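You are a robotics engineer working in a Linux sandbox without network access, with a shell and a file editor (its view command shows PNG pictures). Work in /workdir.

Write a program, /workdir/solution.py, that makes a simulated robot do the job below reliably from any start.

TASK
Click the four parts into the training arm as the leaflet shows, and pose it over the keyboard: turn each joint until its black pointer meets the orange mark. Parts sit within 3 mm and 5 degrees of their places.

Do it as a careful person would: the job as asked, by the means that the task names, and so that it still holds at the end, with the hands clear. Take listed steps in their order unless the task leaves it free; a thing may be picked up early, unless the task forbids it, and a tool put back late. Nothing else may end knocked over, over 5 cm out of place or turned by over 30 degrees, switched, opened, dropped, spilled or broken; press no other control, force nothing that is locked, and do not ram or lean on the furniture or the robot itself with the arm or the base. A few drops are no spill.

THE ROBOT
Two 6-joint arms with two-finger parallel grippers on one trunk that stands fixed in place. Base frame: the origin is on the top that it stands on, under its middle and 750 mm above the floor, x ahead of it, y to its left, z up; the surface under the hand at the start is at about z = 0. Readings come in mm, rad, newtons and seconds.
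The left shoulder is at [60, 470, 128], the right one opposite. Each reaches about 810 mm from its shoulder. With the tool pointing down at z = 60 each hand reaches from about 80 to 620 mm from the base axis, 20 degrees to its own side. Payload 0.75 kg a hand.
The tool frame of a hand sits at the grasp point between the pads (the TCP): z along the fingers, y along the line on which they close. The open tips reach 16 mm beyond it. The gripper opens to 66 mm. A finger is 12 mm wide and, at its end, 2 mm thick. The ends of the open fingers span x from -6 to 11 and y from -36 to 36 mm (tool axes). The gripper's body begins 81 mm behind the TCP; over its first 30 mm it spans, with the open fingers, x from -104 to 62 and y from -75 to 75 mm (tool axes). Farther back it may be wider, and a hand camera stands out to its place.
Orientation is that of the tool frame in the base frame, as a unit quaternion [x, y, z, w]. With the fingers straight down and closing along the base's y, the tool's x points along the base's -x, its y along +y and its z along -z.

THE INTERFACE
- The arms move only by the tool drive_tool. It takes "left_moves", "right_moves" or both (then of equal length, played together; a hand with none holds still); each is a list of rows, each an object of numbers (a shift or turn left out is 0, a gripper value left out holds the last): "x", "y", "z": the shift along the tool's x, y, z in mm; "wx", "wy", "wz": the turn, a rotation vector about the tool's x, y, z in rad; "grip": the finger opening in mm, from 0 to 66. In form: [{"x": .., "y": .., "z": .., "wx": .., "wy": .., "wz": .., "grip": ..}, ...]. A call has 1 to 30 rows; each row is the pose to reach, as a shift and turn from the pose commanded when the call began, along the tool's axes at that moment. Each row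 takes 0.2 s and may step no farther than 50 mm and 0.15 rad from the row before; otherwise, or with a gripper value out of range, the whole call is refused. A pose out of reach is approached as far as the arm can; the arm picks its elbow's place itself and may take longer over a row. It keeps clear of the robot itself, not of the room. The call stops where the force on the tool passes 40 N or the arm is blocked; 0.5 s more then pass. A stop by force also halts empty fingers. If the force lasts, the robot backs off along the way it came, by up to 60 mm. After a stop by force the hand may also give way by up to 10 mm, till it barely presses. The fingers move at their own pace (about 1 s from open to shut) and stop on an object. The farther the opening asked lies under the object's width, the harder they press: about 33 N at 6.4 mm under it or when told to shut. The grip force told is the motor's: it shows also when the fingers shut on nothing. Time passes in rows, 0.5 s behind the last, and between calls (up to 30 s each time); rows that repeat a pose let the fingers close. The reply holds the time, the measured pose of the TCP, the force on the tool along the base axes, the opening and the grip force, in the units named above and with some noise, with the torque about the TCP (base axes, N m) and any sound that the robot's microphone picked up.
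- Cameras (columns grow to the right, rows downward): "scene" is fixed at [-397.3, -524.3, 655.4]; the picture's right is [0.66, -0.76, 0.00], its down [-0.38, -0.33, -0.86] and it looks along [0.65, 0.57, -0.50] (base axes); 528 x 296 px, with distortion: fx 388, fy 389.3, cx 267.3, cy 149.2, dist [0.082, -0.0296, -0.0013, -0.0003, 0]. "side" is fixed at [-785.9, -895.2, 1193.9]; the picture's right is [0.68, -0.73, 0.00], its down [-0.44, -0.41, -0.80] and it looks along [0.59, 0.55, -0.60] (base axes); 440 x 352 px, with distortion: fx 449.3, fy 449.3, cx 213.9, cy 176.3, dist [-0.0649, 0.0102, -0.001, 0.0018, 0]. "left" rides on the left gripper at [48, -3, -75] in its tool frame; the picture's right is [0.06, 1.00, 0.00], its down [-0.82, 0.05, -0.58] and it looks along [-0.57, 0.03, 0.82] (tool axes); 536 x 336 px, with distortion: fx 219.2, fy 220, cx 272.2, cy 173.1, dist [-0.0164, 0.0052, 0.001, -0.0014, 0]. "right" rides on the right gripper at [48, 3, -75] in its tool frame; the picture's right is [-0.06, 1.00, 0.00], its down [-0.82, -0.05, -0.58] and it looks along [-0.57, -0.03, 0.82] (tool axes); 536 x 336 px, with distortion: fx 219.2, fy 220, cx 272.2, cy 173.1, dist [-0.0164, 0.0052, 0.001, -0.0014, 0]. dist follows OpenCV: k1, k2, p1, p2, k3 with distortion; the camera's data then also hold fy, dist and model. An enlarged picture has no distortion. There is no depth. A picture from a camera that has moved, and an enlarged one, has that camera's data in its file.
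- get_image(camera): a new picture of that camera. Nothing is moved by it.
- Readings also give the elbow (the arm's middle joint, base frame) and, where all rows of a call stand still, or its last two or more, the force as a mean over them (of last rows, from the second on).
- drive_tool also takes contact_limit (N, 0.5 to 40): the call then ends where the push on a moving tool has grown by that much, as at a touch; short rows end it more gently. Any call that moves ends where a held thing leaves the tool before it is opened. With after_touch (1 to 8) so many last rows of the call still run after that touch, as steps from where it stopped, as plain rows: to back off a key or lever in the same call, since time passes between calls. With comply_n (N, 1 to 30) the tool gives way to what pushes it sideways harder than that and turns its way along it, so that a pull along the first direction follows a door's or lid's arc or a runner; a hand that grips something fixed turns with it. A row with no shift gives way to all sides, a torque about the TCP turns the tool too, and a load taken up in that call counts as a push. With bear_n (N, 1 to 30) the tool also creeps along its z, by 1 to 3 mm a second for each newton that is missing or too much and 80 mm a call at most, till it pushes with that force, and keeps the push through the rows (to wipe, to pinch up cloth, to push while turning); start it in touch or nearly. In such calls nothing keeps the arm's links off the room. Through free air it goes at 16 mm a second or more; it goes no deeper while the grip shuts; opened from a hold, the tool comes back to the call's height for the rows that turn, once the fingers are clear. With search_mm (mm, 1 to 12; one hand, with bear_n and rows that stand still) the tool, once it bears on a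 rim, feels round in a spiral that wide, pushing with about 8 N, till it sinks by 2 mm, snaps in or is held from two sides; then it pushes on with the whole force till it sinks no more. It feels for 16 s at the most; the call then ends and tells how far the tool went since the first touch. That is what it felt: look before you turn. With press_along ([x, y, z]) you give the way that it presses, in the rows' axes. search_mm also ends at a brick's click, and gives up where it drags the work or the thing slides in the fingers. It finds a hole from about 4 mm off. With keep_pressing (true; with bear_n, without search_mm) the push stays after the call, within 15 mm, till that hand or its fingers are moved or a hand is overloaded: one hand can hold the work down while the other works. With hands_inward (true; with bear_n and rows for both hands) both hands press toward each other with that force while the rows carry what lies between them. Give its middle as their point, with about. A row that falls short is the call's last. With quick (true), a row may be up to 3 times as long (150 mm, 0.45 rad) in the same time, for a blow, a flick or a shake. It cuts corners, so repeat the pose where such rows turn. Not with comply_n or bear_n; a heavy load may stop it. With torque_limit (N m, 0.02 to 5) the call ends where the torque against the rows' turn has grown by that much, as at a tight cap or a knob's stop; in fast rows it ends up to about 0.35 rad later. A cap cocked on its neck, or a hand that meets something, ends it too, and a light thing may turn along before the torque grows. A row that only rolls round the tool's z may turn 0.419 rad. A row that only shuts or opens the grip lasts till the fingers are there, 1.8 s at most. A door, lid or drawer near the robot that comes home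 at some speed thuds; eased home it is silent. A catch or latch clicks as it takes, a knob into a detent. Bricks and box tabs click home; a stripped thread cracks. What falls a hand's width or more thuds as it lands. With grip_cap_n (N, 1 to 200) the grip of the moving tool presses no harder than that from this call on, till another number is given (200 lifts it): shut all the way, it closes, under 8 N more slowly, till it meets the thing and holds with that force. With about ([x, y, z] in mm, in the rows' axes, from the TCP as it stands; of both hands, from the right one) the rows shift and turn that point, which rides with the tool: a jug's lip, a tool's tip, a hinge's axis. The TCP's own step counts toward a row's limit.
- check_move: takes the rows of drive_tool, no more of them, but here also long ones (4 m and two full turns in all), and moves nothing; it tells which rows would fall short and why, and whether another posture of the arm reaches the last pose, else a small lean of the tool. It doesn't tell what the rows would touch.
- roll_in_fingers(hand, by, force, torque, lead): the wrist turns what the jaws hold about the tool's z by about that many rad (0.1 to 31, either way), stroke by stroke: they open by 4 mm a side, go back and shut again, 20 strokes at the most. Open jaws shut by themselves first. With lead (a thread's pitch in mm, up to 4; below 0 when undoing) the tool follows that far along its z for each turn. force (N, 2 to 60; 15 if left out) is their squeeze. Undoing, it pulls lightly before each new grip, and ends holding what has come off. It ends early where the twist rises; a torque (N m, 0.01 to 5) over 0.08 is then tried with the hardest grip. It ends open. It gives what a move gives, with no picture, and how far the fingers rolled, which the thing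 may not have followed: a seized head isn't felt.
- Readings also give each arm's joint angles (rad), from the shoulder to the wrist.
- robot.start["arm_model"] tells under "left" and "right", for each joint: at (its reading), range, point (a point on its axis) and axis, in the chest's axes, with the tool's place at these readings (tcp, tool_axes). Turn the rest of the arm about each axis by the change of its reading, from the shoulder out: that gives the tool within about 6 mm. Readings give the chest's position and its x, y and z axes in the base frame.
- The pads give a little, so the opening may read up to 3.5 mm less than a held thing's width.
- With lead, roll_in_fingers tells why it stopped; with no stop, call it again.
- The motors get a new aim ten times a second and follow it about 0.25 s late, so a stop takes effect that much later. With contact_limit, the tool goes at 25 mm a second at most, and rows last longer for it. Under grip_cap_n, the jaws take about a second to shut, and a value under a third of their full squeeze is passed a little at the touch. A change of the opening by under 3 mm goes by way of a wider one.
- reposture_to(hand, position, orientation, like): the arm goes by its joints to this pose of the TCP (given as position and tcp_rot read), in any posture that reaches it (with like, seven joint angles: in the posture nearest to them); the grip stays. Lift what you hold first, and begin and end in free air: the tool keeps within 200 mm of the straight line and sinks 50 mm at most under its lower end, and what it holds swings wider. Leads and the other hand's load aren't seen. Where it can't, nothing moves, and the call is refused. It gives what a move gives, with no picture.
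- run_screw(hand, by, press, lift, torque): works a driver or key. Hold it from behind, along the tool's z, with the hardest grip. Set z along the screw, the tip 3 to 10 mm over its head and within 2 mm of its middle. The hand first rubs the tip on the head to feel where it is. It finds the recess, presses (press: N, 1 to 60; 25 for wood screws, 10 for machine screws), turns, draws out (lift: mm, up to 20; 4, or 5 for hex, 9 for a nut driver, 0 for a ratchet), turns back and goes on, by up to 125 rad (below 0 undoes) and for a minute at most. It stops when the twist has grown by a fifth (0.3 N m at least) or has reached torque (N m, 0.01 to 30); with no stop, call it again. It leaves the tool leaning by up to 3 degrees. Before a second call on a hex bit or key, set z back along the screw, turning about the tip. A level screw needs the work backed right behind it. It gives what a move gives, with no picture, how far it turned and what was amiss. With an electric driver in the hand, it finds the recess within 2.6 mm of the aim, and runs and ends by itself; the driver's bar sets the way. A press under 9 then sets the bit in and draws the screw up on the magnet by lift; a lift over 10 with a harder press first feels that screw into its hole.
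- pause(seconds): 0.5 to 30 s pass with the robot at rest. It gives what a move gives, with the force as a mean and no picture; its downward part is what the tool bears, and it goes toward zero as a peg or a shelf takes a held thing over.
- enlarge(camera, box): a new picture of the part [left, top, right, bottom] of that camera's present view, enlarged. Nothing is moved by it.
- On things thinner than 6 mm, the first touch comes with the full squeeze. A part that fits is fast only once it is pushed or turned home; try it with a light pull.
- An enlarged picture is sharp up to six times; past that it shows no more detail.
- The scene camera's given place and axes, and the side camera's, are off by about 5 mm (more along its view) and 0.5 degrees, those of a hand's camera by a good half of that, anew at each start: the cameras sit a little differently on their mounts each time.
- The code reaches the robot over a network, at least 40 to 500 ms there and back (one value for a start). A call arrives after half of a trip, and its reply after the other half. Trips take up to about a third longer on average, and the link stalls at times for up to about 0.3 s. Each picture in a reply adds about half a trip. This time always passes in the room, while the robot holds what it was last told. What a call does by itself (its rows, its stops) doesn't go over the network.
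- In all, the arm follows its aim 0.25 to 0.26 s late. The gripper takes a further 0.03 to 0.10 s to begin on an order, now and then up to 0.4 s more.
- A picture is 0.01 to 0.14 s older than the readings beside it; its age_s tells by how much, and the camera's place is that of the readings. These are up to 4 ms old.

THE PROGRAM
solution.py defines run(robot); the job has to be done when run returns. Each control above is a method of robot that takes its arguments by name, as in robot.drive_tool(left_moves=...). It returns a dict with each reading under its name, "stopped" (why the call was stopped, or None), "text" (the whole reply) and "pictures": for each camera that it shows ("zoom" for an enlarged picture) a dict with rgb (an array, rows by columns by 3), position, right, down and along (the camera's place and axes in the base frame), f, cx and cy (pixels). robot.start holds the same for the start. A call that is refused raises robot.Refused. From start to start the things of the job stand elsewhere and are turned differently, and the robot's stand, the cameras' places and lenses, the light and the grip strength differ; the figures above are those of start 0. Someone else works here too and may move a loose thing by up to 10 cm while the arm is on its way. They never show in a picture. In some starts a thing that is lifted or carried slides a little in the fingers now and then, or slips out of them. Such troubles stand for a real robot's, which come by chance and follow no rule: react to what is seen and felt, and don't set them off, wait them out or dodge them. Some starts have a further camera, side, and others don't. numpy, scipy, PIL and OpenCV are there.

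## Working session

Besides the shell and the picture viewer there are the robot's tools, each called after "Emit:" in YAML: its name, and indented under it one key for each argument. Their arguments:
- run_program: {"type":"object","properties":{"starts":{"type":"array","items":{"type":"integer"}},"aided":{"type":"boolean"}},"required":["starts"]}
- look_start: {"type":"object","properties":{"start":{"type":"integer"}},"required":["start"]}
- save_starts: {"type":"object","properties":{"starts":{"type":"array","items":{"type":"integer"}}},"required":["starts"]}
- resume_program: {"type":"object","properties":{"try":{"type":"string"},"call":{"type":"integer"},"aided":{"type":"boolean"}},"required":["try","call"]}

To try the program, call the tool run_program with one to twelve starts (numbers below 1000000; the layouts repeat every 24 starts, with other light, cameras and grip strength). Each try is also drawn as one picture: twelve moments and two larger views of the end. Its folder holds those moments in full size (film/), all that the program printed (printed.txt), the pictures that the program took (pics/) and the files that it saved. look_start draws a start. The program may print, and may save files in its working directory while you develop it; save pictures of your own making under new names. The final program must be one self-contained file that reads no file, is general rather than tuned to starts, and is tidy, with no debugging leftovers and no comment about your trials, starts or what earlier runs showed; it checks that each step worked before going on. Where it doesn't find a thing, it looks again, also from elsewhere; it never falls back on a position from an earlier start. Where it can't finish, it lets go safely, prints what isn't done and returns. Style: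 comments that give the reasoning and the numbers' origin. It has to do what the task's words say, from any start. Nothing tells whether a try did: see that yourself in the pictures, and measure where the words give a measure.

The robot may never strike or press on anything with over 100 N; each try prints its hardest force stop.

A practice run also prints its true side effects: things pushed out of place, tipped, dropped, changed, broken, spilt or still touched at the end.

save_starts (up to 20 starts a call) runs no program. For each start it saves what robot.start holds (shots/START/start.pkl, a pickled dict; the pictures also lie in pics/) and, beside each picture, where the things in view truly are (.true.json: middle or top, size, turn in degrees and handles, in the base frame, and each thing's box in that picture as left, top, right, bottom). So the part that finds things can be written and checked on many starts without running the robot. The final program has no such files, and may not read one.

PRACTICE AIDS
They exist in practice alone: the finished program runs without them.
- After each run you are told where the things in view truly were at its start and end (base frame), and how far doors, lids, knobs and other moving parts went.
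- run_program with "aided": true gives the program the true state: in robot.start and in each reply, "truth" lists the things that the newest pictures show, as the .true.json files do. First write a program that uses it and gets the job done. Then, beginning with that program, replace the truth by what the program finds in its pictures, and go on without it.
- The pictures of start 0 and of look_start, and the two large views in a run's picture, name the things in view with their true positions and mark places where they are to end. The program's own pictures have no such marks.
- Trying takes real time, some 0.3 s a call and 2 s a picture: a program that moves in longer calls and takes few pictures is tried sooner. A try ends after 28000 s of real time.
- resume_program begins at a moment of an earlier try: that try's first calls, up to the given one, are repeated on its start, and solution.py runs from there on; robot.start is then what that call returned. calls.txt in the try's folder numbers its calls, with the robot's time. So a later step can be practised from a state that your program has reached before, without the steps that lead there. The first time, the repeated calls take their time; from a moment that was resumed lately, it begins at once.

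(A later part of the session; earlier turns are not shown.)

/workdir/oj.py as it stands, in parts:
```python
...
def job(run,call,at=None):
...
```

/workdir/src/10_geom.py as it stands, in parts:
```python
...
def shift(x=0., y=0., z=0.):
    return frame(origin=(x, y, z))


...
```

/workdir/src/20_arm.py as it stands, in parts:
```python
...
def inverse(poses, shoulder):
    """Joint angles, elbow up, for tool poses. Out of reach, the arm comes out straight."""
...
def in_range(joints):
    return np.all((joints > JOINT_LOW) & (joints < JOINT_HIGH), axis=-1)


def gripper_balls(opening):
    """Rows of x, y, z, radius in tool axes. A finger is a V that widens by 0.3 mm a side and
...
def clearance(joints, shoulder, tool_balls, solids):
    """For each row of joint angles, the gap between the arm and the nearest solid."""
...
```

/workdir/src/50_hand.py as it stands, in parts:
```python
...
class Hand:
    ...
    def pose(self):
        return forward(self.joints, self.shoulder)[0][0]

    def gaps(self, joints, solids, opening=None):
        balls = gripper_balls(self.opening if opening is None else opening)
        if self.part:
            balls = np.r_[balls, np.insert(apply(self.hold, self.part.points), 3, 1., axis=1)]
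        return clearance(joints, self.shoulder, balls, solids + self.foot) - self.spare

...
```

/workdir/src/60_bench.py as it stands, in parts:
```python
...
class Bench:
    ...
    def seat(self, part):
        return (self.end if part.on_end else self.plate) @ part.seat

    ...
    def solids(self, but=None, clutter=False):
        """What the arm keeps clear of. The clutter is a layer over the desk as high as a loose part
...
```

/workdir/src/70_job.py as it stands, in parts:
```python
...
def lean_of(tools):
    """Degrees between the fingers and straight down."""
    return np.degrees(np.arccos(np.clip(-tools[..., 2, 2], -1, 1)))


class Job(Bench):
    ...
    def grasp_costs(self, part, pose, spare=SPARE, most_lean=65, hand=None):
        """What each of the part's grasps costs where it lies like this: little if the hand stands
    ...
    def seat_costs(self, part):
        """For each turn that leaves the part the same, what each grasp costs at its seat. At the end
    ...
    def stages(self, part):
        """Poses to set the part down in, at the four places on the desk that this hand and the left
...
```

```bash
cd /workdir; cat src/90_run.py; echo ------; cat dev.py; echo ------; cat oj.py; echo -----; cat odd.sh lg.sh; echo; cat lay.py; python3 lay.py | cut -c1-200
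```

```text
def run(robot):
    job = Job(robot)
    radio, battery, lamp, stylus = job.parts
    steps = [("finding the training arm and its marks", job.get_bearings)]
    steps += [("finding the " + part.name, job.find, part) for part in (stylus, lamp, radio, battery)]
    steps += [("clicking in the " + part.name, job.persist, job.click_in, part) for part in (radio, battery)]
    steps += [("getting the lamp out from under the training arm's place", job.persist, job.uncover, lamp)]
    steps += [("turning the " + name, job.turn_to_mark, joint) for joint, name in enumerate(JOINTS)]
    for part in (lamp, stylus):
        steps += [("clicking in the " + part.name, job.persist, job.click_in, part),
                  ("checking the pointers after that", lambda: (job.see_arm(), job.turn_to_mark(3)))]
    for k, (_, step, *arguments) in enumerate(steps):
        try:
            step(*arguments)
        except Stuck as trouble:
            print("Not done: %s (%s)." % ("; ".join(step[0] for step in steps[k:]), trouble))
            with suppress(Stuck):
                job.free_hand()
            return
    print("Done.")
------

import pickle,time,os
from PIL import Image
np.set_printoptions(precision=1,suppress=True,linewidth=170)
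TRUTH={}
LOG=open('log.txt','w')
def log(*a):
    LOG.write(" ".join(map(str,a))+"\n"); LOG.flush()
def draw(P,things,sc=1):
    im=cv2.resize(np.uint8(P.rgb),None,fx=sc,fy=sc,interpolation=cv2.INTER_CUBIC)
    for shapes,pose in things:
        for s in shapes:
            if not s.colour: continue
            X,out=P.outline(s,pose)
            if not len(X): continue
            ok=P.visible(apply(pose,X),things,s); px=P.project(apply(pose,X))[ok]
            for u in px: cv2.circle(im,tuple(int(k) for k in np.round(((u+.5)*sc-.5)*16)),11,(0,255,255),-1,cv2.LINE_AA,4)
    return im
NFIT=[0]; NCALL=[0]; NOW=[0]
_fit=fit
def fit(scene,start,spread,reaches=(12,6,3,2),centre=None):
    import sys
    x,sh=_fit(scene,start,spread,reaches,centre); NFIT[0]+=1
    f=sys._getframe(1); who=f.f_code.co_name
    while who in('refine','fit_part','<genexpr>','<listcomp>','<lambda>'): f=f.f_back; who=f.f_code.co_name
    V=scene(x)[-4:]
    Image.fromarray(np.hstack([np.pad(draw(p,t),((0,336-p.rgb.shape[0]),(0,0),(0,0))) for p,t in V])).save('f%03d_%s.jpg'%(NFIT[0],who),quality=88)
    y=np.array(x)
    if len(y)==6: y[3:]=np.degrees(y[3:])
    log('  f%03d %s %.2f'%(NFIT[0],who,sh),np.round(y[14:] if len(y)>14 else y,2).tolist(),[p.number for p,_ in V])
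    return x,sh
_pi=Picture.__init__; NPIC=[0]; PICS=[]
def _p(self,shot,hand):
    _pi(self,shot,hand); NPIC[0]+=1; self.number=NPIC[0]
    if KEEP: pickle.dump(dict(shot=shot,read=hand.read,opening=hand.opening,shoulder=hand.shoulder,told=hand.told_shoulder,offsets=hand.offsets,mount=hand.mount,hold=hand.hold,gains=hand.gains,name=hand.name),open('p%03d.pkl'%self.number,'wb'))
Picture.__init__=_p; KEEP=True
class Spy:
    def __init__(s,robot): s.r=robot; s.start=robot.start; s.Refused=robot.Refused; s.take(robot.start)
    def take(s,r):
        for t in r.get('truth') or []: TRUTH[t['name']]=t
        NOW[0]=r.get('time_s',NOW[0])
        for l in r.get('text','').split('\n'):
            if 'heard' in l: log('   ** t%.1f'%NOW[0],l)
        if r.get('stopped'): log('   ** t%.1f stopped'%NOW[0],r['stopped'])
    def __getattr__(s,k):
        def call(**a):
            NCALL[0]+=1; r=getattr(s.r,k)(**a); s.take(r); return r
        return call
def tr(*names):
    return ' '.join('%s %s%s'%(t['name'].split()[-1],t['centre'] if 'now' not in t else '',[t[k] for k in ('yaw','tilt','now') if k in t]) for t in TRUTH.values() if any(n in t['name'] for n in names))
def show(v):
    if isinstance(v,Part): return v.name.split()[0]
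    if isinstance(v,np.ndarray) and v.shape==(4,4): return '%s y%.1f t%.1f'%(v[:3,3],heading(v),np.degrees(np.arccos(np.clip(v[2,2],-1,1))))
    if isinstance(v,(np.ndarray,)): return str(v) if v.size<8 else '..'
    if isinstance(v,(list,tuple)): return '('+', '.join(map(show,v))+')' if len(v)<5 else '..'
    if isinstance(v,(float,np.floating)): return '%.2f'%v
    return str(v) if isinstance(v,(int,str,bool,np.bool_,np.integer,type(None))) else '.'
def trace(cls,name,after=None):
    f=getattr(cls,name)
    def g(self,*a,**k):
        c0=NCALL[0]
        try: r=f(self,*a,**k)
        except Stuck as e:
            log('%s%s c%d-%d t%.0f STUCK %s'%(name,show(a),c0,NCALL[0],NOW[0],e)); raise
        if name=='change_to' and c0==NCALL[0]: return r
        log('%s%s c%d-%d t%.0f ->'%(name,show(a),c0,NCALL[0],NOW[0]),show(r),after(self,*a) if after else '')
        return r
    setattr(cls,name,g)
trace(Bench,'get_bearings',lambda b:'%s %s marks %s | %s'%(show(b.plate),b.angles,b.marks,tr('training')))
trace(Bench,'rough_angles'); trace(Bench,'read_mark'); trace(Bench,'likely_places')
trace(Bench,'see_arm',lambda b:'%s | %s'%(b.angles,tr('training')))
trace(Bench,'survey',lambda b:show(b.rack))
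trace(Bench,'identify',lambda b,p,_:'%s | %s'%(show(p.pose),tr(p.name)))
_fs=find_slab
def find_slab(*a):
    r=_fs(*a); log('  slab',show(r)); return r
for n in ('swing','plan','get_at','covered','change_to','calibrate_right','pick','put','press_in','drop_in','inspect','free_hand','press_home','persist','release'):
    trace(Job,n,lambda b,*a:'hand %s g%.1f'%(show(b.hand.pose),b.hand.opening))
trace(Job,'check_hold',lambda b:show(b.hand.hold))

def state(b):
    h=b.left
    return dict(cal=(h.shoulder,h.offsets,h.mount),gains=h.gains,b={k:getattr(b,k) for k in ('plate','angles','marks','rack','end')},parts=[{k:getattr(p,k) for k in ('pose','lost','seated','clicked')} for p in b.parts])
def checkpoint(cls,name):
    f=getattr(cls,name)
    def g(self,*a,**k):
        if not self.hand.part and self.marks is not None: pickle.dump(state(self),open('state%d.pkl'%NCALL[0],'wb'))
        return f(self,*a,**k)
    setattr(cls,name,g)
for n in ('get_at','bring','turn_to_mark','press_home','inspect','see_arm'): checkpoint(Job,n)
def restore(robot,run,call):
    import glob
    d=pickle.load(open(glob.glob('/workdir/runs/%s/state%d.pkl'%(run,call))[0],'rb')); NCALL[0]=call
    robot=Spy(robot); s0=pickle.load(open('/workdir/shots/%d/start.pkl'%int(run.split('start')[1]),'rb')) if 'arm_model' not in robot.start else None
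    if s0: robot.start=dict(robot.start,arm_model=s0['arm_model'])
    if 'left_position' not in robot.start: robot.start=dict(robot.start,**{k:v for k,v in robot.pause(seconds=.5).items() if k.startswith(('left','right','chest'))})
    b=Job(robot); b.hand.shoulder,b.hand.offsets,b.hand.mount=d['cal']; b.__dict__.update(d['b']); b.hand.spare=0.; b.hand.gains=d.get('gains',np.ones(3))
    for p,v in zip(b.parts,d['parts']): p.__dict__.update(v)
    return b
_run=run
def run(robot):
    t0=time.time(); global print
    _print=print; print=log
    try: _run(Spy(robot))
    finally: print=_print; log('real %.0f s'%(time.time()-t0),tr('training','radio','battery','lamp','stylus'))
_drive=Hand.drive
def _d(self,joints,grip=None,**o):
    q0=self.joints; r=_drive(self,joints,grip,**o); goal=forward(np.array(joints)[-1],self.shoulder)[0][0]; mm,deg=apart(self.pose,goal)
    if not o and (mm>20 or deg>4): log('   !! c%d short %.0f mm %.1f deg; q0'%(NCALL[0],mm,deg),np.round(q0,2).tolist(),'goal',np.round(np.array(joints)[-1],2).tolist(),'now',np.round(self.joints,2).tolist(),r['text'].split('time_s')[0][:300].replace('\n',' '))
    return r
Hand.drive=_d
------
"offline job from a checkpoint"
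from vl import *
def job(run,call,at=None):
    run='/workdir/runs/'+run
    d=ld(run+'/state%d.pkl'%call); p=ld(run+'/p001.pkl')
    b=Job.__new__(Job); b.parts=kit(); b.overview=[]; b.__dict__.update(d['b'])
    for q,v in zip(b.parts,d['parts']): q.__dict__.update(v)
    h=b.hand=Hand.__new__(Hand); h.shoulder,h.offsets,h.mount=d['cal']; h.told_shoulder=p['told']; h.read=p['read']; h.opening=66; h.part=h.hold=None; h.rng=np.random.default_rng(0); h.foot=[Solid("foot", shift(60,470)@turn("x",90), (-r, 0, -r), (r, top, r), drum=True) for r, top in ((122, 97), (68, 198))]
    o=b.other=Hand.__new__(Hand); o.shoulder=o.told_shoulder=shift(60,-470,128); o.offsets=np.zeros(6); o.read=pointing((170,-400,300),0)
    b.left,b.right=h,o; h.spare=o.spare=0.; h.gains=o.gains=np.ones(3); o.part=o.hold=None; o.opening=66; o.mount=h.mount; o.rng=h.rng; o.foot=[Solid('foot', shift(60,-470)@turn('x',90), (-r, 0, -r), (r, top, r), drum=True) for r, top in ((122, 97), (68, 198))]
    return b
def pics(b,run,ns):
    P=[]; h=FH(b.hand.mount); h.told_shoulder=b.hand.told_shoulder
    for n in ns:
        d=ld('/workdir/runs/%s/p%03d.pkl'%(run,n)); h.shoulder,h.offsets,h.mount,h.opening=d['shoulder'],d['offsets'],d['mount'],d['opening']
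        h.joints=inverse(d['read'],h.told_shoulder)[0]+h.offsets
        p=Picture(d['shot'],h); p.raw=d['shot']['rgb']; p.hold=d['hold']; P.append(p)
    return P
import re,json
def surveyed(run,k=0):
    "bench as after the k-th survey, and the true places in the calibrated frame"
    L=open('/workdir/runs/%s/log.txt'%run).read(); num=lambda s:np.array(re.findall(r'-?\d+\.?\d*',s),float)
    g=re.search(r'get_bearings\(\).*None (\[.*?\]) y(\S+) t0.0 (\[.*?\])',L)
    n=int(re.findall(r'f\d+ survey .* (\d+)\]\n',L)[k]); r=re.findall(r'survey\(\).*None (\[.*?\]) y(\S+)',L)[k]
    p=ld('/workdir/runs/%s/p%03d.pkl'%(run,n))
    b=Job.__new__(Job); b.parts=kit(); b.plate=shift(*num(g[1]))@turn('z',float(g[2])); b.set_angles(num(g[3])); b.rack=shift(*num(r[0]))@turn('z',float(r[1]))
    h=b.hand=Hand.__new__(Hand); h.shoulder,h.offsets,h.mount=p['shoulder'],p['offsets'],p['mount']; h.told_shoulder=p['told']; h.read=p['read']; h.opening=66; h.part=h.hold=None
    o=b.other=Hand.__new__(Hand); o.shoulder=o.told_shoulder=shift(60,-470,128); o.offsets=np.zeros(6); o.read=pointing((170,-400,300),0)
    b.overview=pics(b,run,range(n-5,n+1)); T={}
    for f in glob.glob('/workdir/shots/%d/pics/*.true.json'%{4:28}.get(int(run.split('start')[1])%24,int(run.split('start')[1])%24)):
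        for t in json.load(open(f))['things']: T[t['name']]=np.array(t['centre'])
    y0=min((160,210,260),key=lambda y:abs(y-b.plate[1,3]))
    return b,{k:apply(b.plate,v-[170,y0,0]) for k,v in T.items()}
-----
#!/bin/bash
for r in /workdir/runs/$1*; do echo "== $(basename $r) snaps $(grep -c 'heard: snap' $r/log.txt) $(grep -h '^Done\|^Not done' $r/log.txt | cut -c1-40) $(tail -1 $r/log.txt | cut -c1-11) swings $(grep -c ^swing $r/log.txt) surveys $(grep -c ^survey $r/log.txt)"
grep -h '!!\|STUCK\|stopped\|-> False\|thud\|^put\|inspect.*None' $r/log.txt | grep -v "it sank and bears" | sed 's/ hand \[.*//' | cut -c1-${2:-150} | head -${3:-12}; done
#!/bin/bash
# lg.sh run [from-pattern]: compact log
sed -n "/${2:-.}/,\$p" /workdir/runs/$1/log.txt | grep -v "f... \(identify\|check_hold\|see_end\)\|^read_mark\|^release\|^click_in" | sed 's/ hand \[.*//; s/leaflet \[[^]]*\]\[[^]]*\]//; s/ stopped stopped in row.*//' | cut -c1-${3:-140}

import json,glob,pickle,numpy as np
for n in sorted(map(int,[p.split('/')[-1] for p in glob.glob('shots/*')])):
    T={}
    for f in glob.glob('shots/%d/pics/*.true.json'%n):
        for t in json.load(open(f))['things']: T[t['name']]=t
    s=pickle.load(open('shots/%d/start.pkl'%n,'rb'))
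    y0=[t['pivot'][1] for k,t in T.items() if k in('training arm shoulder','training arm turret')]
    y0=y0[0] if y0 else round(T['mouse']['centre'][1]+265)
    o='%2d y0=%3d '%(n,y0)
    for k in ('battery pack','radio receiver','signal lamp','stylus'):
        t=T.get(k); o+=' %s '%k[:3]+('(%4d,%4d) z%2d a%4d t%2d'%(t['centre'][0],t['centre'][1],t['foot_top_z'][0],t['yaw'],t['tilt']) if t else '?'.ljust(26))
    print(o,'L',np.int32(s['left_position']),'R',np.int32(s['right_position']),[T[k]['now'] for k in T if k.startswith('training arm') and 'now' in T[k]])
 0 y0=210  bat ( 152, -51) z 0 a  -7 t 0 rad ( 282, 144) z 0 a 177 t 0 sig ( 366,  90) z 0 a  40 t 0 sty ( 307,  53) z20 a   2 t 0 L [320 319 270] R [350 -41 215] [45.0, -45.0, 0.0]
 1 y0=260  bat (  85,  19) z 0 a  80 t 0 rad ( 311, 175) z 0 a 167 t 0 sig ( 261, 154) z 0 a-104 t 0 sty ( 306,  90) z20 a   1 t 0 L [269 378 322] R [ 394 -471  202] [45.0, 2.5, -36.9]
 2 y0=210  bat ( 109, -31) z 0 a 110 t 0 rad ( 359, 228) z 0 a -42 t 0 sig ( 347, 166) z 0 a  80 t 0 sty ( 330,  55) z20 a   0 t 0 L [273 369 326] R [286 -15 216] [-45.0, 45.0, 0.0]
 3 y0=160  bat ( 154,  -9) z 7 a   2 t 0 rad ( 321, 142) z 0 a  67 t 0 sig ( 203,-105) z 0 a-101 t 0 sty ( 336,  -2) z20 a   2 t 0 L [283 212 311] R [347 -55 215] [0.0, 45.0, -45.0]
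 5 y0=210  bat ( 158,  72) z 7 a  -5 t 0 rad ( 198, -23) z 0 a 128 t 0 sig ( 389, -41) z 0 a 128 t 0 sty ( 340,  57) z20 a  -5 t 0 L [389 288 247] R [344 -77 216] [45.0, 0.0, -45.0]
 6 y0=210  bat ( 114, -48) z 0 a -50 t 0 rad ( 386,  34) z 0 a-119 t 0 sig ( 335, 118) z 0 a-100 t 0 sty ( 320,  43) z20 a  -1 t 0 L [335 299 275] R [347 -67 215] [45.0, 0.0, -45.0]
 7 y0=260  bat (  92,  23) z 0 a -26 t 0 rad ( 348, 179) z 0 a -24 t 0 sig ( 385,  72) z 0 a -36 t 0 sty ( 330, 105) z20 a   0 t 0 L [372 370 260] R [ 395 -471  253] [45.0, 2.5, -38.4]
 8 y0=160  bat ( 119, -82) z 0 a-171 t 0 rad ( 378, 101) z 0 a-152 t 0 sig ( 283,  99) z 0 a 115 t 0 sty ( 305,  28) z20 a   2 t 0 L [327 261 265] R [285 -33 238] [45.0, 0.0, -45.0, 90.0]
 9 y0=260  bat (  57, 116) z 0 a -76 t 0 rad ( 293, 245) z 0 a-126 t 0 sig ( 350, 245) z 0 a  -1 t 0 sty ( 334, 122) z20 a  -2 t 0 L [360 390 312] R [ 394 -472  201] [45.0, 2.5, -39.2]
10 y0=210  bat (  67, -70) z 0 a 112 t 0 rad ( 303, 183) z 0 a  33 t 0 sig ( 383,  19) z 0 a 159 t 0 sty ( 297,  51) z20 a   4 t 0 L [311 280 338] R [347 -67 215] [0.0, 45.0, -45.0]
11 y0=210  bat ( 145,  52) z 7 a   2 t 0 rad ( 204, -57) z 0 a 159 t 0 sig ( 288, 222) z 0 a  69 t 0 sty ( 327,  58) z20 a   2 t 0 L [322 365 291] R [304 -27 243] [-45.0, 45.0, 0.0]
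12 y0=210  bat ( 112, -49) z 0 a -81 t 0 rad ( 388,  10) z 0 a  36 t 0 sig ( 371, 241) z 0 a -49 t 0 sty ( 330,  55) z20 a   0 t 0 L [316 310 324] R [351 -33 215] [45.0, 0.0, -45.0]
14 y0=210  bat ( 107, -43) z 0 a  -4 t90 rad ( 318, 191) z 0 a  45 t 0 sig ( 389,  38) z 0 a-140 t 0 sty ( 320,  37) z20 a   0 t 0 L [313 277 281] R [350 -39 215] [0.0, 45.0, -45.0]
15 y0=160  bat ( 113,-106) z 0 a  -2 t 0 rad ( 205,  52) z 0 a 166 t 0 sig ( 373, 150) z 0 a 106 t 0 sty ( 344,  -1) z20 a  -1 t 0 L [331 256 280] R [338 -97 216] [45.0, 0.0, -45.0]
16 y0=210  bat ( 110, -82) z 0 a  80 t 0 rad ( 390, 144) z 0 a 119 t 0 sig ( 347,  11) z 0 a  63 t 0 sty ( 318,  68) z20 a   0 t 0 L [290 202 309] R [351 -52 216] [0.0, 45.0, -45.0]
17 y0=210  bat (  41,  96) z 0 a  20 t 0 rad ( 331, 199) z 0 a  22 t 0 sig ( 354, 132) z 0 a 154 t 0 sty ( 330,  55) z20 a   0 t 0 L [272 317 325] R [ 394 -471  202] [45.0, 0.0, -45.0]
18 y0=210  bat ( 193, -55) z 0 a -13 t 0 rad ( 304, 138) z 0 a-110 t 0 sig ( 375, 115) z 0 a-177 t 0 sty ( 296,  51) z20 a   2 t 0 L [310 280 337] R [286 -13 215] [0.0, 45.0, -45.0]
19 y0=210  bat (  99, -36) z 0 a -34 t 0 rad ( 295, 136) z 0 a 123 t 0 sig ( 340, 147) z 0 a 169 t 0 sty ( 315,  57) z20 a  -1 t 0 L [376 438 243] R [286 -13 215] [-45.0, 0.0]
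20 y0=160  bat ( 177,  22) z 7 a  -2 t 0 rad ( 300, 123) z 0 a   7 t 0 sig ( 206,-100) z 0 a  55 t 0 sty ( 359,  15) z20 a  -2 t 0 L [339 245 260] R [ 333 -110  216] [45.0, 0.0, -45.0]
21 y0=210  bat ( 195, -35) z 0 a -91 t 0 rad ( 222,  52) z 7 a  12 t 0 sig ( 272,   4) z-4 a   5 t91 sty ( 328,  74) z20 a  12 t 0 L [318 271 303] R [350 -40 215] [0.0, 45.0, -45.0]
22 y0=260  bat ( 146,  -7) z 0 a-103 t 0 rad ( 288, 229) z 0 a   5 t 0 sig ( 270,  60) z 0 a  17 t 0 sty ( 330, 105) z20 a   0 t 0 L [290 444 276] R [ 396 -470  268] [-37.5, 45.0, 2.5]
23 y0=160  bat ( 146,  -7) z 7 a  -2 t 0 rad ( 274, 111) z 0 a  95 t 0 sig ( 387, 116) z 0 a-177 t 0 sty ( 328, -12) z20 a  -2 t 0 L [356 298 257] R [352 -31 215] [-45.0, 45.0, 0.0]
28 y0=210  bat ( 191, -65) z 0 a-166 t 0 rad ( 386, 176) z 0 a-140 t 0 sig ( 279, 171) z 0 a -91 t 0 sty ( 326,  38) z20 a  -4 t 0 L [270 229 331] R [350 -37 215] [0.0, 45.0, -45.0]
1008 y0=210  bat ( 152, -51) z 0 a  -7 t 0 rad ( 282, 144) z 0 a 177 t 0 sig ( 366,  90) z 0 a  40 t 0 sty ( 307,  53) z20 a   2 t 0 L [284 211 319] R [287  -5 215] [0.0, 45.0, -45.0, 90.0]
1009 y0=260  bat (  85,  19) z 0 a  80 t 0 rad ( 311, 175) z 0 a 167 t 0 sig ( 261, 154) z 0 a-104 t 0 sty ( 306,  90) z20 a   1 t 0 L [329 438 301] R [ 396 -469  294] [-37.0, 45.0, 2.5]
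1010 y0=210  bat ( 109, -31) z 0 a 110 t 0 rad ( 359, 228) z 0 a -42 t 0 sig ( 347, 166) z 0 a  80 t 0 sty ( 330,  55) z20 a   0 t 0 L [336 383 321] R [287  -5 215] [-45.0, 45.0, 0.0]
1011 y0=160  bat ( 154,  -9) z 7 a   2 t 0 rad ( 321, 142) z 0 a  67 t 0 sig ( 203,-105) z 0 a-101 t 0 sty ( 336,  -2) z20 a   2 t 0 L [285 210 300] R [338 -95 216] [0.0, 45.0, -45.0]
1013 y0=210  bat ( 158,  72) z 7 a  -5 t 0 rad ( 198, -23) z 0 a 128 t 0 sig ( 389, -41) z 0 a 128 t 0 sty ( 340,  57) z20 a  -5 t 0 L [349 228 218] R [278 -68 251] [0.0, 45.0, -45.0, 90.0]
1014 y0=210  bat ( 114, -48) z 0 a -50 t 0 rad ( 386,  34) z 0 a-119 t 0 sig ( 335, 118) z 0 a-100 t 0 sty ( 320,  43) z20 a  -1 t 0 L [316 274 287] R [351 -40 215] [0.0, 45.0, -45.0]Traceback (most recent call last):
  File "/workdir/lay.py", line 8, in <module>
    y0=y0[0] if y0 else round(T['mouse']['centre'][1]+265)
                              ~^^^^^^^^^
KeyError: 'mouse'
```

```bash
cd /workdir; ls runs | tail -20; ./lg.sh 045_start1015 '.' 200 | head -80
```

```text
040_start9
041_start1
041_start20
041_start7
041_start9
042_start17
043_start10
043_start11
043_start2
043_start21
043_start28
043_start5
043_start6
043_start8
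045_start10
045_start1015
045_start1024
045_start11
045_start21
045_start28
  slab ([ 99. 246.   0.] y0.0 t0.0, 0.25)
  slab ([159. 258.   0.] y3.0 t0.0, 0.37)
  slab ([162. 264.   0.] y3.0 t0.0, 0.35)
  slab ([168. 243.   0.] y3.0 t0.0, 0.21)
  f001 calibrate 0.84 [172.17, 261.53, 0.36] [1, 2, 3, 4]
rough_angles((., ., ., .)) c14-14 t32 -> (90.00, 0.00, 45.00, -37.50) 
  f002 fit_angles 0.78 [90.26, 2.35, 45.25, -38.52] [1, 2, 3, 4]
  f003 calibrate 0.85 [171.56, 261.63, 0.21, 90.07, 2.35, 45.2, -38.45] [1, 2, 3, 4]
  f004 calibrate 0.86 [171.62, 262.18, 0.22, 90.03, 2.19, 45.1, -38.1] [5, 6, 7, 8]
  f005 calibrate 0.83 [171.93, 262.1, 0.32, 90.05, 2.22, 45.08, -37.79] [9, 10, 11, 12]
get_bearings() c2-33 t87 -> None [171.9 262.1   0. ] y0.3 t0.0 [ 90.    2.2  45.1 -37.8] marks [ 15.  60. -45. -15.] | shoulder [2.5] elbow [45.0] wrist [-38.4] turret [90.1] arm [170.0, 260.0, 13.0][
  slab ([234. 108.   0.] y0.0 t0.0, 0.43)
  f006 survey 0.86 [-1.8, 0.17, 0.01, -0.01, -0.03, 0.58] [15, 16, 17, 18]
survey() c33-47 t123 -> None [232.2 108.2   0. ] y0.6 t0.0
likely_places(stylus) c47-47 t123 -> ([333. 111.  95.], [90. 27. 20.], [384. 105.  20.], [114. 138.  95.]) 
identify(stylus, [333. 111.  95.]) c47-56 t154 -> True [332.9 108.1  19.1] y3.5 t0.1 | stylus [330.0, 105.0, 63.0][0.0, 0]
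likely_places(signal) c56-56 t154 -> ([390.  75.  20.]) 
identify(signal, [390.  75.  20.]) c56-64 t175 -> True [387.5  75.4  -1.4] y54.8 t0.9 | lamp [385.0, 72.0, 16.0][-36.0, 0]
likely_places(radio) c64-64 t175 -> ([351. 183.  20.]) 
identify(radio, [351. 183.  20.]) c64-72 t198 -> True [350.3 181.8  -0.7] y155.8 t0.8 | receiver [348.0, 179.0, 25.0][-24.0, 0]
likely_places(battery) c72-72 t198 -> ([108.  39.  35.], [357. 168.  20.], [354. 201.  20.], [423. 255.  35.]) 
identify(battery, [108.  39.  35.]) c72-81 t228 -> True [95.4 24.8 -0.4] y155.0 t0.4 | pack [92.0, 23.0, 18.0][-26.0, 0]
plan(radio, False) c81-81 t228 -> (76, None)
  f031 pick 0.97 [-0.41, -0.56, 0.02, 0.38, -0.05, 0.39] [31]
check_hold() c90-91 t250 -> None [-1.  -0.  34.6] y-90.0 t170.5
pick(radio, 76) c81-91 t250 -> True
check_hold() c93-94 t258 -> None [-1.1  0.1 34.7] y-90.4 t170.3
   ** t268.7 heard: snap
   ** t268.7
press_in(radio, [0. 0. 0.] y0.0 t0.0) c91-101 t272 -> None
  f036 inspect 0.99 [-0.2, -0.37, -0.08, -0.1, 0.07, -0.34] [34, 35]
inspect(radio) c101-107 t291 -> -0.08
persist(., radio) c81-107 t291 -> None
plan(battery, False) c107-107 t291 STUCK there is no room to take the battery pack
free_hand() c107-108 t301 -> None
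identify(battery, [95.4 24.7 17.6]) c108-117 t326 -> True [95.7 24.7 -0.2] y155.1 t0.4 | pack [92.0, 23.0, 18.0][-26.0, 0]
plan(battery, False) c117-117 t326 STUCK there is no room to take the battery pack
free_hand() c117-118 t337 -> None
identify(battery, [95.7 24.5 17.8]) c118-124 t351 -> True [95.3 24.8 -0.5] y155.0 t0.7 | pack [92.0, 23.0, 18.0][-26.0, 0]
plan(battery, False) c124-124 t351 STUCK there is no room to take the battery pack
free_hand() c124-125 t362 -> None
identify(battery, [95.3 24.6 17.5]) c125-132 t381 -> True [95.5 24.5 -0.1] y154.9 t0.3 | pack [92.0, 23.0, 18.0][-26.0, 0]
plan(battery, False) c132-132 t381 STUCK there is no room to take the battery pack
free_hand() c132-133 t394 -> None
identify(battery, [95.4 24.4 17.9]) c133-139 t408 -> True [95.4 24.6 -0.5] y154.9 t0.7 | pack [92.0, 23.0, 18.0][-26.0, 0]
plan(battery, False) c139-139 t408 STUCK there is no room to take the battery pack
free_hand() c139-140 t419 -> None
identify(battery, [95.4 24.4 17.5]) c140-147 t436 -> True [95.6 24.6 -0.1] y155.0 t0.3 | pack [92.0, 23.0, 18.0][-26.0, 0]
plan(battery, False) c147-147 t436 STUCK there is no room to take the battery pack
free_hand() c147-148 t448 -> None
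identify(battery, [95.6 24.5 17.9]) c148-154 t463 -> True [95.5 24.8 -0.5] y155.0 t0.7 | pack [92.0, 23.0, 18.0][-26.0, 0]
plan(battery, False) c154-154 t463 STUCK there is no room to take the battery pack
free_hand() c154-155 t474 -> None
identify(battery, [95.5 24.6 17.5]) c155-161 t489 -> True [95.6 24.7 -0.6] y154.9 t0.5 | pack [92.0, 23.0, 18.0][-26.0, 0]
plan(battery, False) c161-161 t489 STUCK there is no room to take the battery pack
free_hand() c161-162 t499 -> None
identify(battery, [95.6 24.5 17.4]) c162-168 t515 -> True [95.4 24.8 -0.3] y154.9 t0.8 | pack [92.0, 23.0, 18.0][-26.0, 0]
plan(battery, False) c168-168 t515 STUCK there is no room to take the battery pack
free_hand() c168-169 t527 -> None
identify(battery, [95.5 24.5 17.7]) c169-175 t542 -> True [95.5 24.5 -0.2] y154.9 t0.4 | pack [92.0, 23.0, 18.0][-26.0, 0]
plan(battery, False) c175-175 t542 STUCK there is no room to take the battery pack
free_hand() c175-176 t552 -> None
identify(battery, [95.6 24.3 17.8]) c176-182 t567 -> True [95.5 24.7 -0.3] y155.1 t0.2 | pack [92.0, 23.0, 18.0][-26.0, 0]
plan(battery, False) c182-182 t567 STUCK there is no room to take the battery pack
free_hand() c182-183 t577 -> None
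identify(battery, [95.5 24.6 17.7]) c183-191 t598 -> True [95.4 24.4 -0.4] y155.0 t0.3 | pack [92.0, 23.0, 18.0][-26.0, 0]
plan(battery, False) c191-191 t598 STUCK there is no room to take the battery pack
free_hand() c191-192 t609 -> None
identify(battery, [95.4 24.3 17.6]) c192-199 t627 -> True [95.4 24.6 -0.8] y155.0 t0.9 | pack [92.0, 23.0, 18.0][-26.0, 0]
plan(battery, False) c199-199 t627 STUCK there is no room to take the battery pack
free_hand() c199-200 t641 -> None
identify(battery, [95.3 24.3 17.2]) c200-206 t658 -> True [95.4 24.8 -0.5] y154.9 t0.4 | pack [92.0, 23.0, 18.0][-26.0, 0]
plan(battery, False) c206-206 t658 STUCK there is no room to take the battery pack
free_hand() c206-207 t670 -> None
persist(., battery) c107-207 t670 STUCK there is no room to take the battery pack
Not done: clicking in the battery pack; getting the lamp out from under the training arm's place; turning the turret; turning the shoulder; turning the elbow; turning the wrist; clicking in the signal
free_hand() c207-208 t672 -> None
real 628 s pack [92.0, 23.0, 18.0][-26.0, 0] receiver [120.0, 218.0, 39.0][-91.0, 0] lamp [385.0, 72.0, 16.0][-36.0, 0] stylus [330.0, 105.0, 63.0][0.0, 0] shoulder [2.4] elbow [45.0] wrist [-38.4] tu
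```

```bash
cd /workdir; cat vl.py | head -30; cat > q1.py <<'EOF'
from oj import *
b=job('045_start1015',107); part=b.parts[1]
here=b.grasp_costs(part,part.pose); ks=np.flatnonzero(here<np.inf)
direct=b.seat_costs(part).min(axis=0)
print(len(ks), (direct<np.inf).sum())
for k in ks:
    T=part.pose@part.grasps[k]
    print(k,part.widths[k],'cost %.1f'%here[k],'lean %.0f'%lean_of(T),'z',np.round(T[:3,2],2),'x',np.round(T[:3,0],2),'direct',direct[k])
st=b.stages(part)
print({tuple(np.round(s[:2,3])) for s in st[::12]})
costs=np.array([b.grasp_costs(part,s) for s in st])
print([(k,costs[:,k].min()) for k in ks])
# which solid limits
h=b.hand
for k in np.flatnonzero((direct<np.inf))[::6]:
    T=part.pose@part.grasps[k]
    out=[]
    for z in (0,35,90):
        q=inverse(shift(z=z)@T,h.shoulder)
        if not in_range(q)[0]: out.append('range%s'%np.round(q[0],2)); continue
        g=[(round(float(h.gaps(q,[s],part.widths[k]+12)[0]),1),s.name) for s in b.solids(part.name) if s.name!='arm']
        out.append(min(g))
    print(k,part.widths[k],'lean %.0f'%lean_of(T),np.round(T[:3,2],2),np.round(T[:3,0],2),out)
EOF
python3 q1.py
```

```text
"offline helpers for the vision code"
import glob,pickle,sys
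from PIL import Image
exec(''.join(open(f).read() for f in sorted(glob.glob('/workdir/src/*.py'))))
np.set_printoptions(precision=2,suppress=True,linewidth=170)
def ld(f): return pickle.load(open(f,'rb'))
NOM=frame(np.array([[0.06,1,0],[-0.82,0.05,-0.58],[-0.57,0.03,0.82]]).T,(48,-3,-75))
class FH:
    def __init__(s,mount,shoulder=(60,470,128.)): s.offsets=np.zeros(6); s.mount=mount.copy(); s.nominal=mount.copy(); s.shoulder=s.told_shoulder=shift(*shoulder); s.told_mount=mount.copy(); s.pictures=[]; s.part=None; s.gains=np.ones(3); s.spare=0
def pic(p,h):
    h.joints=inverse(p['read'],h.told_shoulder)[0]+h.offsets; h.opening=p['opening']
    P=Picture(p,h); P.opening=p['opening']; P.raw=p['rgb']; P.tag=p.get('tag'); P.truth=p.get('truth'); return P
def dataset(run):
    D=ld('/workdir/runs/%s/data.pkl'%run); s=D['start']
    M=D['mount']; u,_,vt=np.linalg.svd(M[:3,:3]); M[:3,:3]=u@vt
    h=FH(M,np.add(s['arm_model']['left']['point'][1],s['chest position']))
    return D,h,{p['tag']:pic(p,h) for p in D['data']}
def draw(P,things,sc=2,edges=0,crop=None):
    im=cv2.resize(P.raw,None,fx=sc,fy=sc,interpolation=cv2.INTER_CUBIC)
    for shapes,pose in things:
        for s in shapes:
            X,out=P.outline(s,pose)
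            if not len(X): continue
            ok=P.visible(apply(pose,X),things,s); px=P.project(apply(pose,X))[ok]; out=out[ok]
            for u in px: cv2.circle(im,tuple(int(k) for k in np.round(((u+.5)*sc-.5)*16)),12,(0,255,255) if s.colour else (0,120,255),-1,cv2.LINE_AA,4)
            if edges and s.colour and len(px):
                w,c=P.edges(px,out,s.colour,edges)
                for u,cc in zip(px+w[:,None]*out,c):
                    if cc>.3: cv2.circle(im,tuple(int(k) for k in np.round(((u+.5)*sc-.5)*16)),8,(255,0,0),-1,cv2.LINE_AA,4)
    if crop is not None:
38 0
52 50 cost 5.2 lean 50 z [-0.32 -0.69 -0.65] x [ 0.27  0.59 -0.76] direct inf
54 50 cost 2.1 lean 45 z [-0.3  -0.64 -0.71] x [ 0.3   0.65 -0.7 ] direct inf
55 50 cost 2.5 lean 45 z [-0.3  -0.64 -0.71] x [-0.3  -0.65  0.7 ] direct inf
56 50 cost 1.7 lean 40 z [-0.27 -0.58 -0.77] x [ 0.32  0.7  -0.64] direct inf
57 50 cost 1.7 lean 40 z [-0.27 -0.58 -0.77] x [-0.32 -0.7   0.64] direct inf
58 50 cost 1.4 lean 35 z [-0.24 -0.51 -0.82] x [ 0.35  0.75 -0.57] direct inf
59 50 cost 1.4 lean 35 z [-0.24 -0.51 -0.82] x [-0.35 -0.75  0.57] direct inf
60 50 cost 1.1 lean 30 z [-0.21 -0.45 -0.87] x [ 0.37  0.79 -0.49] direct inf
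61 50 cost 1.1 lean 30 z [-0.21 -0.45 -0.87] x [-0.37 -0.79  0.49] direct inf
62 50 cost 0.9 lean 25 z [-0.18 -0.38 -0.91] x [ 0.38  0.82 -0.42] direct inf
63 50 cost 0.9 lean 25 z [-0.18 -0.38 -0.91] x [-0.38 -0.82  0.42] direct inf
64 50 cost 0.9 lean 20 z [-0.15 -0.3  -0.94] x [ 0.4   0.85 -0.34] direct inf
65 50 cost 0.9 lean 20 z [-0.15 -0.3  -0.94] x [-0.4  -0.85  0.34] direct inf
66 50 cost 1.4 lean 15 z [-0.11 -0.23 -0.97] x [ 0.41  0.88 -0.25] direct inf
67 50 cost 1.4 lean 15 z [-0.11 -0.23 -0.97] x [-0.41 -0.88  0.25] direct inf
198 50 cost 2.2 lean 45 z [-0.3  -0.64 -0.71] x [ 0.3   0.65 -0.7 ] direct inf
200 50 cost 1.8 lean 40 z [-0.27 -0.58 -0.77] x [ 0.32  0.7  -0.64] direct inf
201 50 cost 1.8 lean 40 z [-0.27 -0.58 -0.77] x [-0.32 -0.7   0.64] direct inf
202 50 cost 1.5 lean 35 z [-0.24 -0.51 -0.82] x [ 0.35  0.75 -0.57] direct inf
203 50 cost 1.5 lean 35 z [-0.24 -0.51 -0.82] x [-0.35 -0.75  0.57] direct inf
204 50 cost 1.2 lean 30 z [-0.21 -0.45 -0.87] x [ 0.37  0.79 -0.49] direct inf
205 50 cost 1.2 lean 30 z [-0.21 -0.45 -0.87] x [-0.37 -0.79  0.49] direct inf
206 50 cost 1.0 lean 25 z [-0.18 -0.38 -0.91] x [ 0.38  0.82 -0.42] direct inf
207 50 cost 1.0 lean 25 z [-0.18 -0.38 -0.91] x [-0.38 -0.82  0.42] direct inf
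208 50 cost 0.9 lean 20 z [-0.15 -0.3  -0.94] x [ 0.4   0.85 -0.34] direct inf
209 50 cost 0.9 lean 20 z [-0.15 -0.3  -0.94] x [-0.4  -0.85  0.34] direct inf
210 50 cost 1.4 lean 15 z [-0.11 -0.23 -0.97] x [ 0.41  0.88 -0.25] direct inf
211 50 cost 1.4 lean 15 z [-0.11 -0.23 -0.97] x [-0.41 -0.88  0.25] direct inf
342 28 cost 2.7 lean 45 z [-0.64  0.3  -0.7 ] x [ 0.64 -0.29 -0.71] direct inf
344 28 cost 1.9 lean 40 z [-0.58  0.28 -0.76] x [ 0.69 -0.32 -0.65] direct inf
346 28 cost 1.5 lean 35 z [-0.52  0.25 -0.82] x [ 0.74 -0.34 -0.58] direct inf
348 28 cost 1.3 lean 30 z [-0.45  0.22 -0.86] x [ 0.78 -0.36 -0.5 ] direct inf
350 28 cost 1.0 lean 25 z [-0.38  0.19 -0.9 ] x [ 0.82 -0.38 -0.43] direct inf
352 28 cost 0.8 lean 20 z [-0.31  0.15 -0.94] x [ 0.85 -0.4  -0.35] direct inf
354 28 cost 0.7 lean 15 z [-0.24  0.12 -0.96] x [ 0.87 -0.41 -0.26] direct inf
355 28 cost 0.8 lean 15 z [-0.24  0.12 -0.96] x [-0.87  0.41  0.26] direct inf
356 28 cost 0.7 lean 10 z [-0.16  0.08 -0.98] x [ 0.89 -0.42 -0.18] direct inf
357 28 cost 1.4 lean 10 z [-0.16  0.08 -0.98] x [-0.89  0.42  0.18] direct inf
{(np.float64(134.0), np.float64(-20.0)), (np.float64(73.0), np.float64(142.0)), (np.float64(163.0), np.float64(22.0)), (np.float64(73.0), np.float64(160.0)), (np.float64(341.0), np.float64(443.0)), (np.float64(163.0), np.float64(40.0)), (np.float64(341.0), np.float64(461.0)), (np.float64(134.0), np.float64(-38.0))}
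[(np.int64(52), np.float64(2.373482424935044)), (np.int64(54), np.float64(1.9852702131123965)), (np.int64(55), np.float64(1.9852702131123974)), (np.int64(56), np.float64(1.6372159996889346)), (np.int64(57), np.float64(1.6372159996889342)), (np.int64(58), np.float64(1.3293413694896608)), (np.int64(59), np.float64(1.3293413694896612)), (np.int64(60), np.float64(1.0616796221231368)), (np.int64(61), np.float64(1.0616796221231364)), (np.int64(62), np.float64(0.8342743670542621)), (np.int64(63), np.float64(0.8342743670542623)), (np.int64(64), np.float64(0.6471777601372812)), (np.int64(65), np.float64(0.6471777601372817)), (np.int64(66), np.float64(0.5004485110964043)), (np.int64(67), np.float64(0.500448511096406)), (np.int64(198), np.float64(2.1629172998200197)), (np.int64(200), np.float64(1.8108411101785036)), (np.int64(201), np.float64(1.8108411101784987)), (np.int64(202), np.float64(1.4984493664264142)), (np.int64(203), np.float64(1.4984493664264156)), (np.int64(204), np.float64(1.2258751599976463)), (np.int64(205), np.float64(1.2258751599976463)), (np.int64(206), np.float64(0.9932643671321608)), (np.int64(207), np.float64(0.9932643671321637)), (np.int64(208), np.float64(0.8007695452113244)), (np.int64(209), np.float64(0.800769545211327)), (np.int64(210), np.float64(0.6485442687195095)), (np.int64(211), np.float64(0.648544268719508)), (np.int64(342), np.float64(2.1629172998200192)), (np.int64(344), np.float64(1.8108411101785054)), (np.int64(346), np.float64(1.4984493664264185)), (np.int64(348), np.float64(1.2258751599976458)), (np.int64(350), np.float64(0.9932643671321604)), (np.int64(352), np.float64(0.8007695452113244)), (np.int64(354), np.float64(0.6485442687195084)), (np.int64(355), np.float64(0.6485442687195084)), (np.int64(356), np.float64(0.5367382157627681)), (np.int64(357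), np.float64(0.5367382157627725))]
```

```bash
cd /workdir; cat > q1.py <<'EOF'
from oj import *
b=job('045_start1015',107); part=b.parts[1]
h=b.hand
for spin in part.turns:
  tools=b.seat(part)@spin@part.grasps
  able=(lean_of(tools)<part.most_lean)&(np.abs(tools[:,2,1])<.15)
  for k in np.flatnonzero(able):
    T=tools[k]
    out=[]
    for z in (0,35,90):
        q=inverse(shift(z=z)@T,h.shoulder)
        if not in_range(q)[0]: out.append((-100,'range%s'%np.round(q[0],2))); continue
        g=[(round(float(clearance(q,h.shoulder,gripper_balls(part.widths[k]+8),[s])[0]),1),s.name) for s in b.solids(part.name)+h.foot if s.name!='arm']
        out.append(min(g))
    if min(out)[0]>-4: print(k,part.widths[k],'lean %.0f'%lean_of(T),np.round(T[:3,2],2),np.round(T[:3,0],2),out)
EOF
python3 q1.py; grep -n "plan(battery\|get_bearings\|pick(battery\|identify(battery" runs/041_start7/log.txt runs/041_start1/log.txt runs/041_start9/log.txt| cut -c1-220
```

```text
76 50 lean 10 [ 0.17  0.   -0.98] [0.98 0.01 0.17] [(-1.0, 'foot'), (4.0, 'fore link'), (-3.2, 'fore link')]
78 50 lean 15 [ 0.26  0.   -0.97] [0.97 0.01 0.26] [(-3.3, 'foot'), (9.7, 'foot'), (5.4, 'fore link')]
220 50 lean 10 [ 0.17  0.   -0.98] [0.98 0.01 0.17] [(-2.8, 'foot'), (4.6, 'fore link'), (-3.0, 'fore link')]
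67 50 lean 15 [ 0.26  0.   -0.97] [0.97 0.01 0.26] [(-3.3, 'foot'), (9.7, 'foot'), (5.4, 'fore link')]
69 50 lean 10 [ 0.17  0.   -0.98] [0.98 0.01 0.17] [(-1.0, 'foot'), (4.0, 'fore link'), (-3.2, 'fore link')]
213 50 lean 10 [ 0.17  0.   -0.98] [0.98 0.01 0.17] [(-2.8, 'foot'), (4.6, 'fore link'), (-3.0, 'fore link')]
runs/041_start7/log.txt:16:get_bearings() c2-38 t96 -> None [171.8 261.9   0. ] y0.3 t0.0 [ 90.    2.7  44.9 -38.1] marks [ 15.  60. -45. -15.] | elbow [45.0] shoulder [2.5] wrist [-38.4] turret [90.1] arm [170.0, 260.0,
runs/041_start7/log.txt:51:identify(battery, [87. 30. 20.]) c78-85 t237 -> True [95.2 25.2 -0.3] y154.8 t0.8 | pack [92.0, 23.0, 18.0][-26.0, 0]
runs/041_start7/log.txt:68:plan(battery) c119-119 t306 -> (65, None) hand [ 92.7 190.9 112. ] y-134.3 t149.0 g65.7
runs/041_start7/log.txt:73:pick(battery, 65) c119-130 t326 -> True hand [97.9 38.  81.2] y-114.1 t162.5 g49.4
runs/041_start1/log.txt:15:get_bearings() c2-39 t106 -> None [167.5 264.7   0. ] y0.8 t0.0 [ 90.3   2.4  45.  -36.2] marks [ 15.  60. -45. -15.] | elbow [45.0] shoulder [2.5] wrist [-36.9] turret [90.2] arm [170.0, 260.0
runs/041_start1/log.txt:50:identify(battery, [102.  15.  35.]) c81-88 t259 -> True [87.1 22.9  0.3] y80.8 t0.7 | pack [85.0, 19.0, 18.0][80.0, 0]
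runs/041_start1/log.txt:67:plan(battery) c128-128 t345 -> (67, None) hand [ 89.4 193.  111.8] y-134.7 t149.0 g65.8
runs/041_start1/log.txt:72:pick(battery, 67) c128-141 t366 -> True hand [89.7 28.9 83.8] y171.6 t165.0 g49.2
runs/041_start9/log.txt:15:get_bearings() c2-36 t85 -> None [170.8 263.4   0. ] y0.6 t0.0 [ 90.    2.6  44.9 -38.9] marks [ 15.  60. -45. -15.] | elbow [45.0] shoulder [2.5] wrist [-39.2] turret [90.2] arm [170.0, 260.0,
runs/041_start9/log.txt:50:identify(battery, [ 72. 135.  35.]) c78-86 t234 -> True [ 59.4 119.5   0.8] y104.6 t0.3 | pack [57.0, 116.0, 18.0][-76.0, 0]
runs/041_start9/log.txt:67:plan(battery) c111-111 t294 -> (65, None) hand [ 93.2 192.  111.4] y-134.8 t148.9 g66.0
runs/041_start9/log.txt:72:pick(battery, 65) c111-122 t312 -> True hand [ 64.8 126.1  88. ] y-164.8 t159.9 g49.3
```

```bash
cd /workdir; grep -n "foot" src_043/*.py | head; grep -n "foot" runs/041_start7/*.py 2>/dev/null | head; ls runs/041_start7 | grep -v "^f[0-9]\|^p[0-9]\|^state"; ls runs/041_start7/state*; ls runs/041_start1/state* runs/041_start9/state*; ls -t *.py | head -20
```

```text
src_043/30_things.py:5:# middle, with x toward the keyboard; a part's frame lies under its foot.
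src_043/50_hand.py:17:        foot = shift(*self.shoulder[:2, 3]) @ turn("x", 90)
src_043/50_hand.py:18:        self.foot = [Solid("foot", foot, (-r, 0, -r), (r, top, r), drum=True) for r, top in ((122, 97), (68, 198))]
src_043/50_hand.py:47:        return clearance(joints, self.shoulder, balls, solids + self.foot)
src_043/60_bench.py:331:        # A low view shows the foot, whose turn counts for the lamp; three starts cover a quarter turn.
498:# middle, with x toward the keyboard; a part's frame lies under its foot.
1120:        # A low view shows the foot, whose turn counts for the lamp; three starts cover a quarter turn.
calls.txt
film
film.png
log.txt
pics
printed.txt
solution.py
runs/041_start7/state112.pkl
runs/041_start7/state119.pkl
runs/041_start7/state141.pkl
runs/041_start7/state146.pkl
runs/041_start7/state165.pkl
runs/041_start7/state171.pkl
runs/041_start7/state189.pkl
runs/041_start7/state194.pkl
runs/041_start7/state214.pkl
runs/041_start7/state219.pkl
runs/041_start7/state237.pkl
runs/041_start7/state243.pkl
runs/041_start7/state295.pkl
runs/041_start7/state301.pkl
runs/041_start7/state317.pkl
runs/041_start7/state322.pkl
runs/041_start7/state327.pkl
runs/041_start7/state360.pkl
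runs/041_start7/state419.pkl
runs/041_start7/state425.pkl
runs/041_start7/state441.pkl
runs/041_start7/state447.pkl
runs/041_start7/state452.pkl
runs/041_start7/state85.pkl
runs/041_start1/state121.pkl
runs/041_start1/state128.pkl
runs/041_start1/state150.pkl
runs/041_start1/state156.pkl
runs/041_start1/state165.pkl
runs/041_start1/state171.pkl
runs/041_start1/state189.pkl
runs/041_start1/state194.pkl
runs/041_start1/state208.pkl
runs/041_start1/state214.pkl
runs/041_start1/state225.pkl
runs/041_start1/state231.pkl
runs/041_start1/state272.pkl
runs/041_start1/state278.pkl
runs/041_start1/state292.pkl
runs/041_start1/state297.pkl
runs/041_start1/state302.pkl
runs/041_start1/state353.pkl
runs/041_start1/state359.pkl
runs/041_start1/state373.pkl
runs/041_start1/state379.pkl
runs/041_start1/state384.pkl
runs/041_start1/state88.pkl
runs/041_start9/state105.pkl
runs/041_start9/state111.pkl
runs/041_start9/state132.pkl
runs/041_start9/state137.pkl
runs/041_start9/state146.pkl
runs/041_start9/state152.pkl
runs/041_start9/state169.pkl
runs/041_start9/state174.pkl
runs/041_start9/state186.pkl
runs/041_start9/state192.pkl
runs/041_start9/state206.pkl
runs/041_start9/state212.pkl
runs/041_start9/state240.pkl
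runs/041_start9/state297.pkl
runs/041_start9/state303.pkl
runs/041_start9/state319.pkl
runs/041_start9/state324.pkl
runs/041_start9/state329.pkl
runs/041_start9/state377.pkl
runs/041_start9/state383.pkl
runs/041_start9/state390.pkl
runs/041_start9/state396.pkl
runs/041_start9/state401.pkl
runs/041_start9/state86.pkl
q1.py
solution.py
mc.py
e4.py
t6.py
e3.py
t5.py
t4.py
oj.py
dev.py
e2.py
t2.py
vl.py
e1.py
t3.py
t1.py
t.py
e30.py
ed.py
e21.py
```

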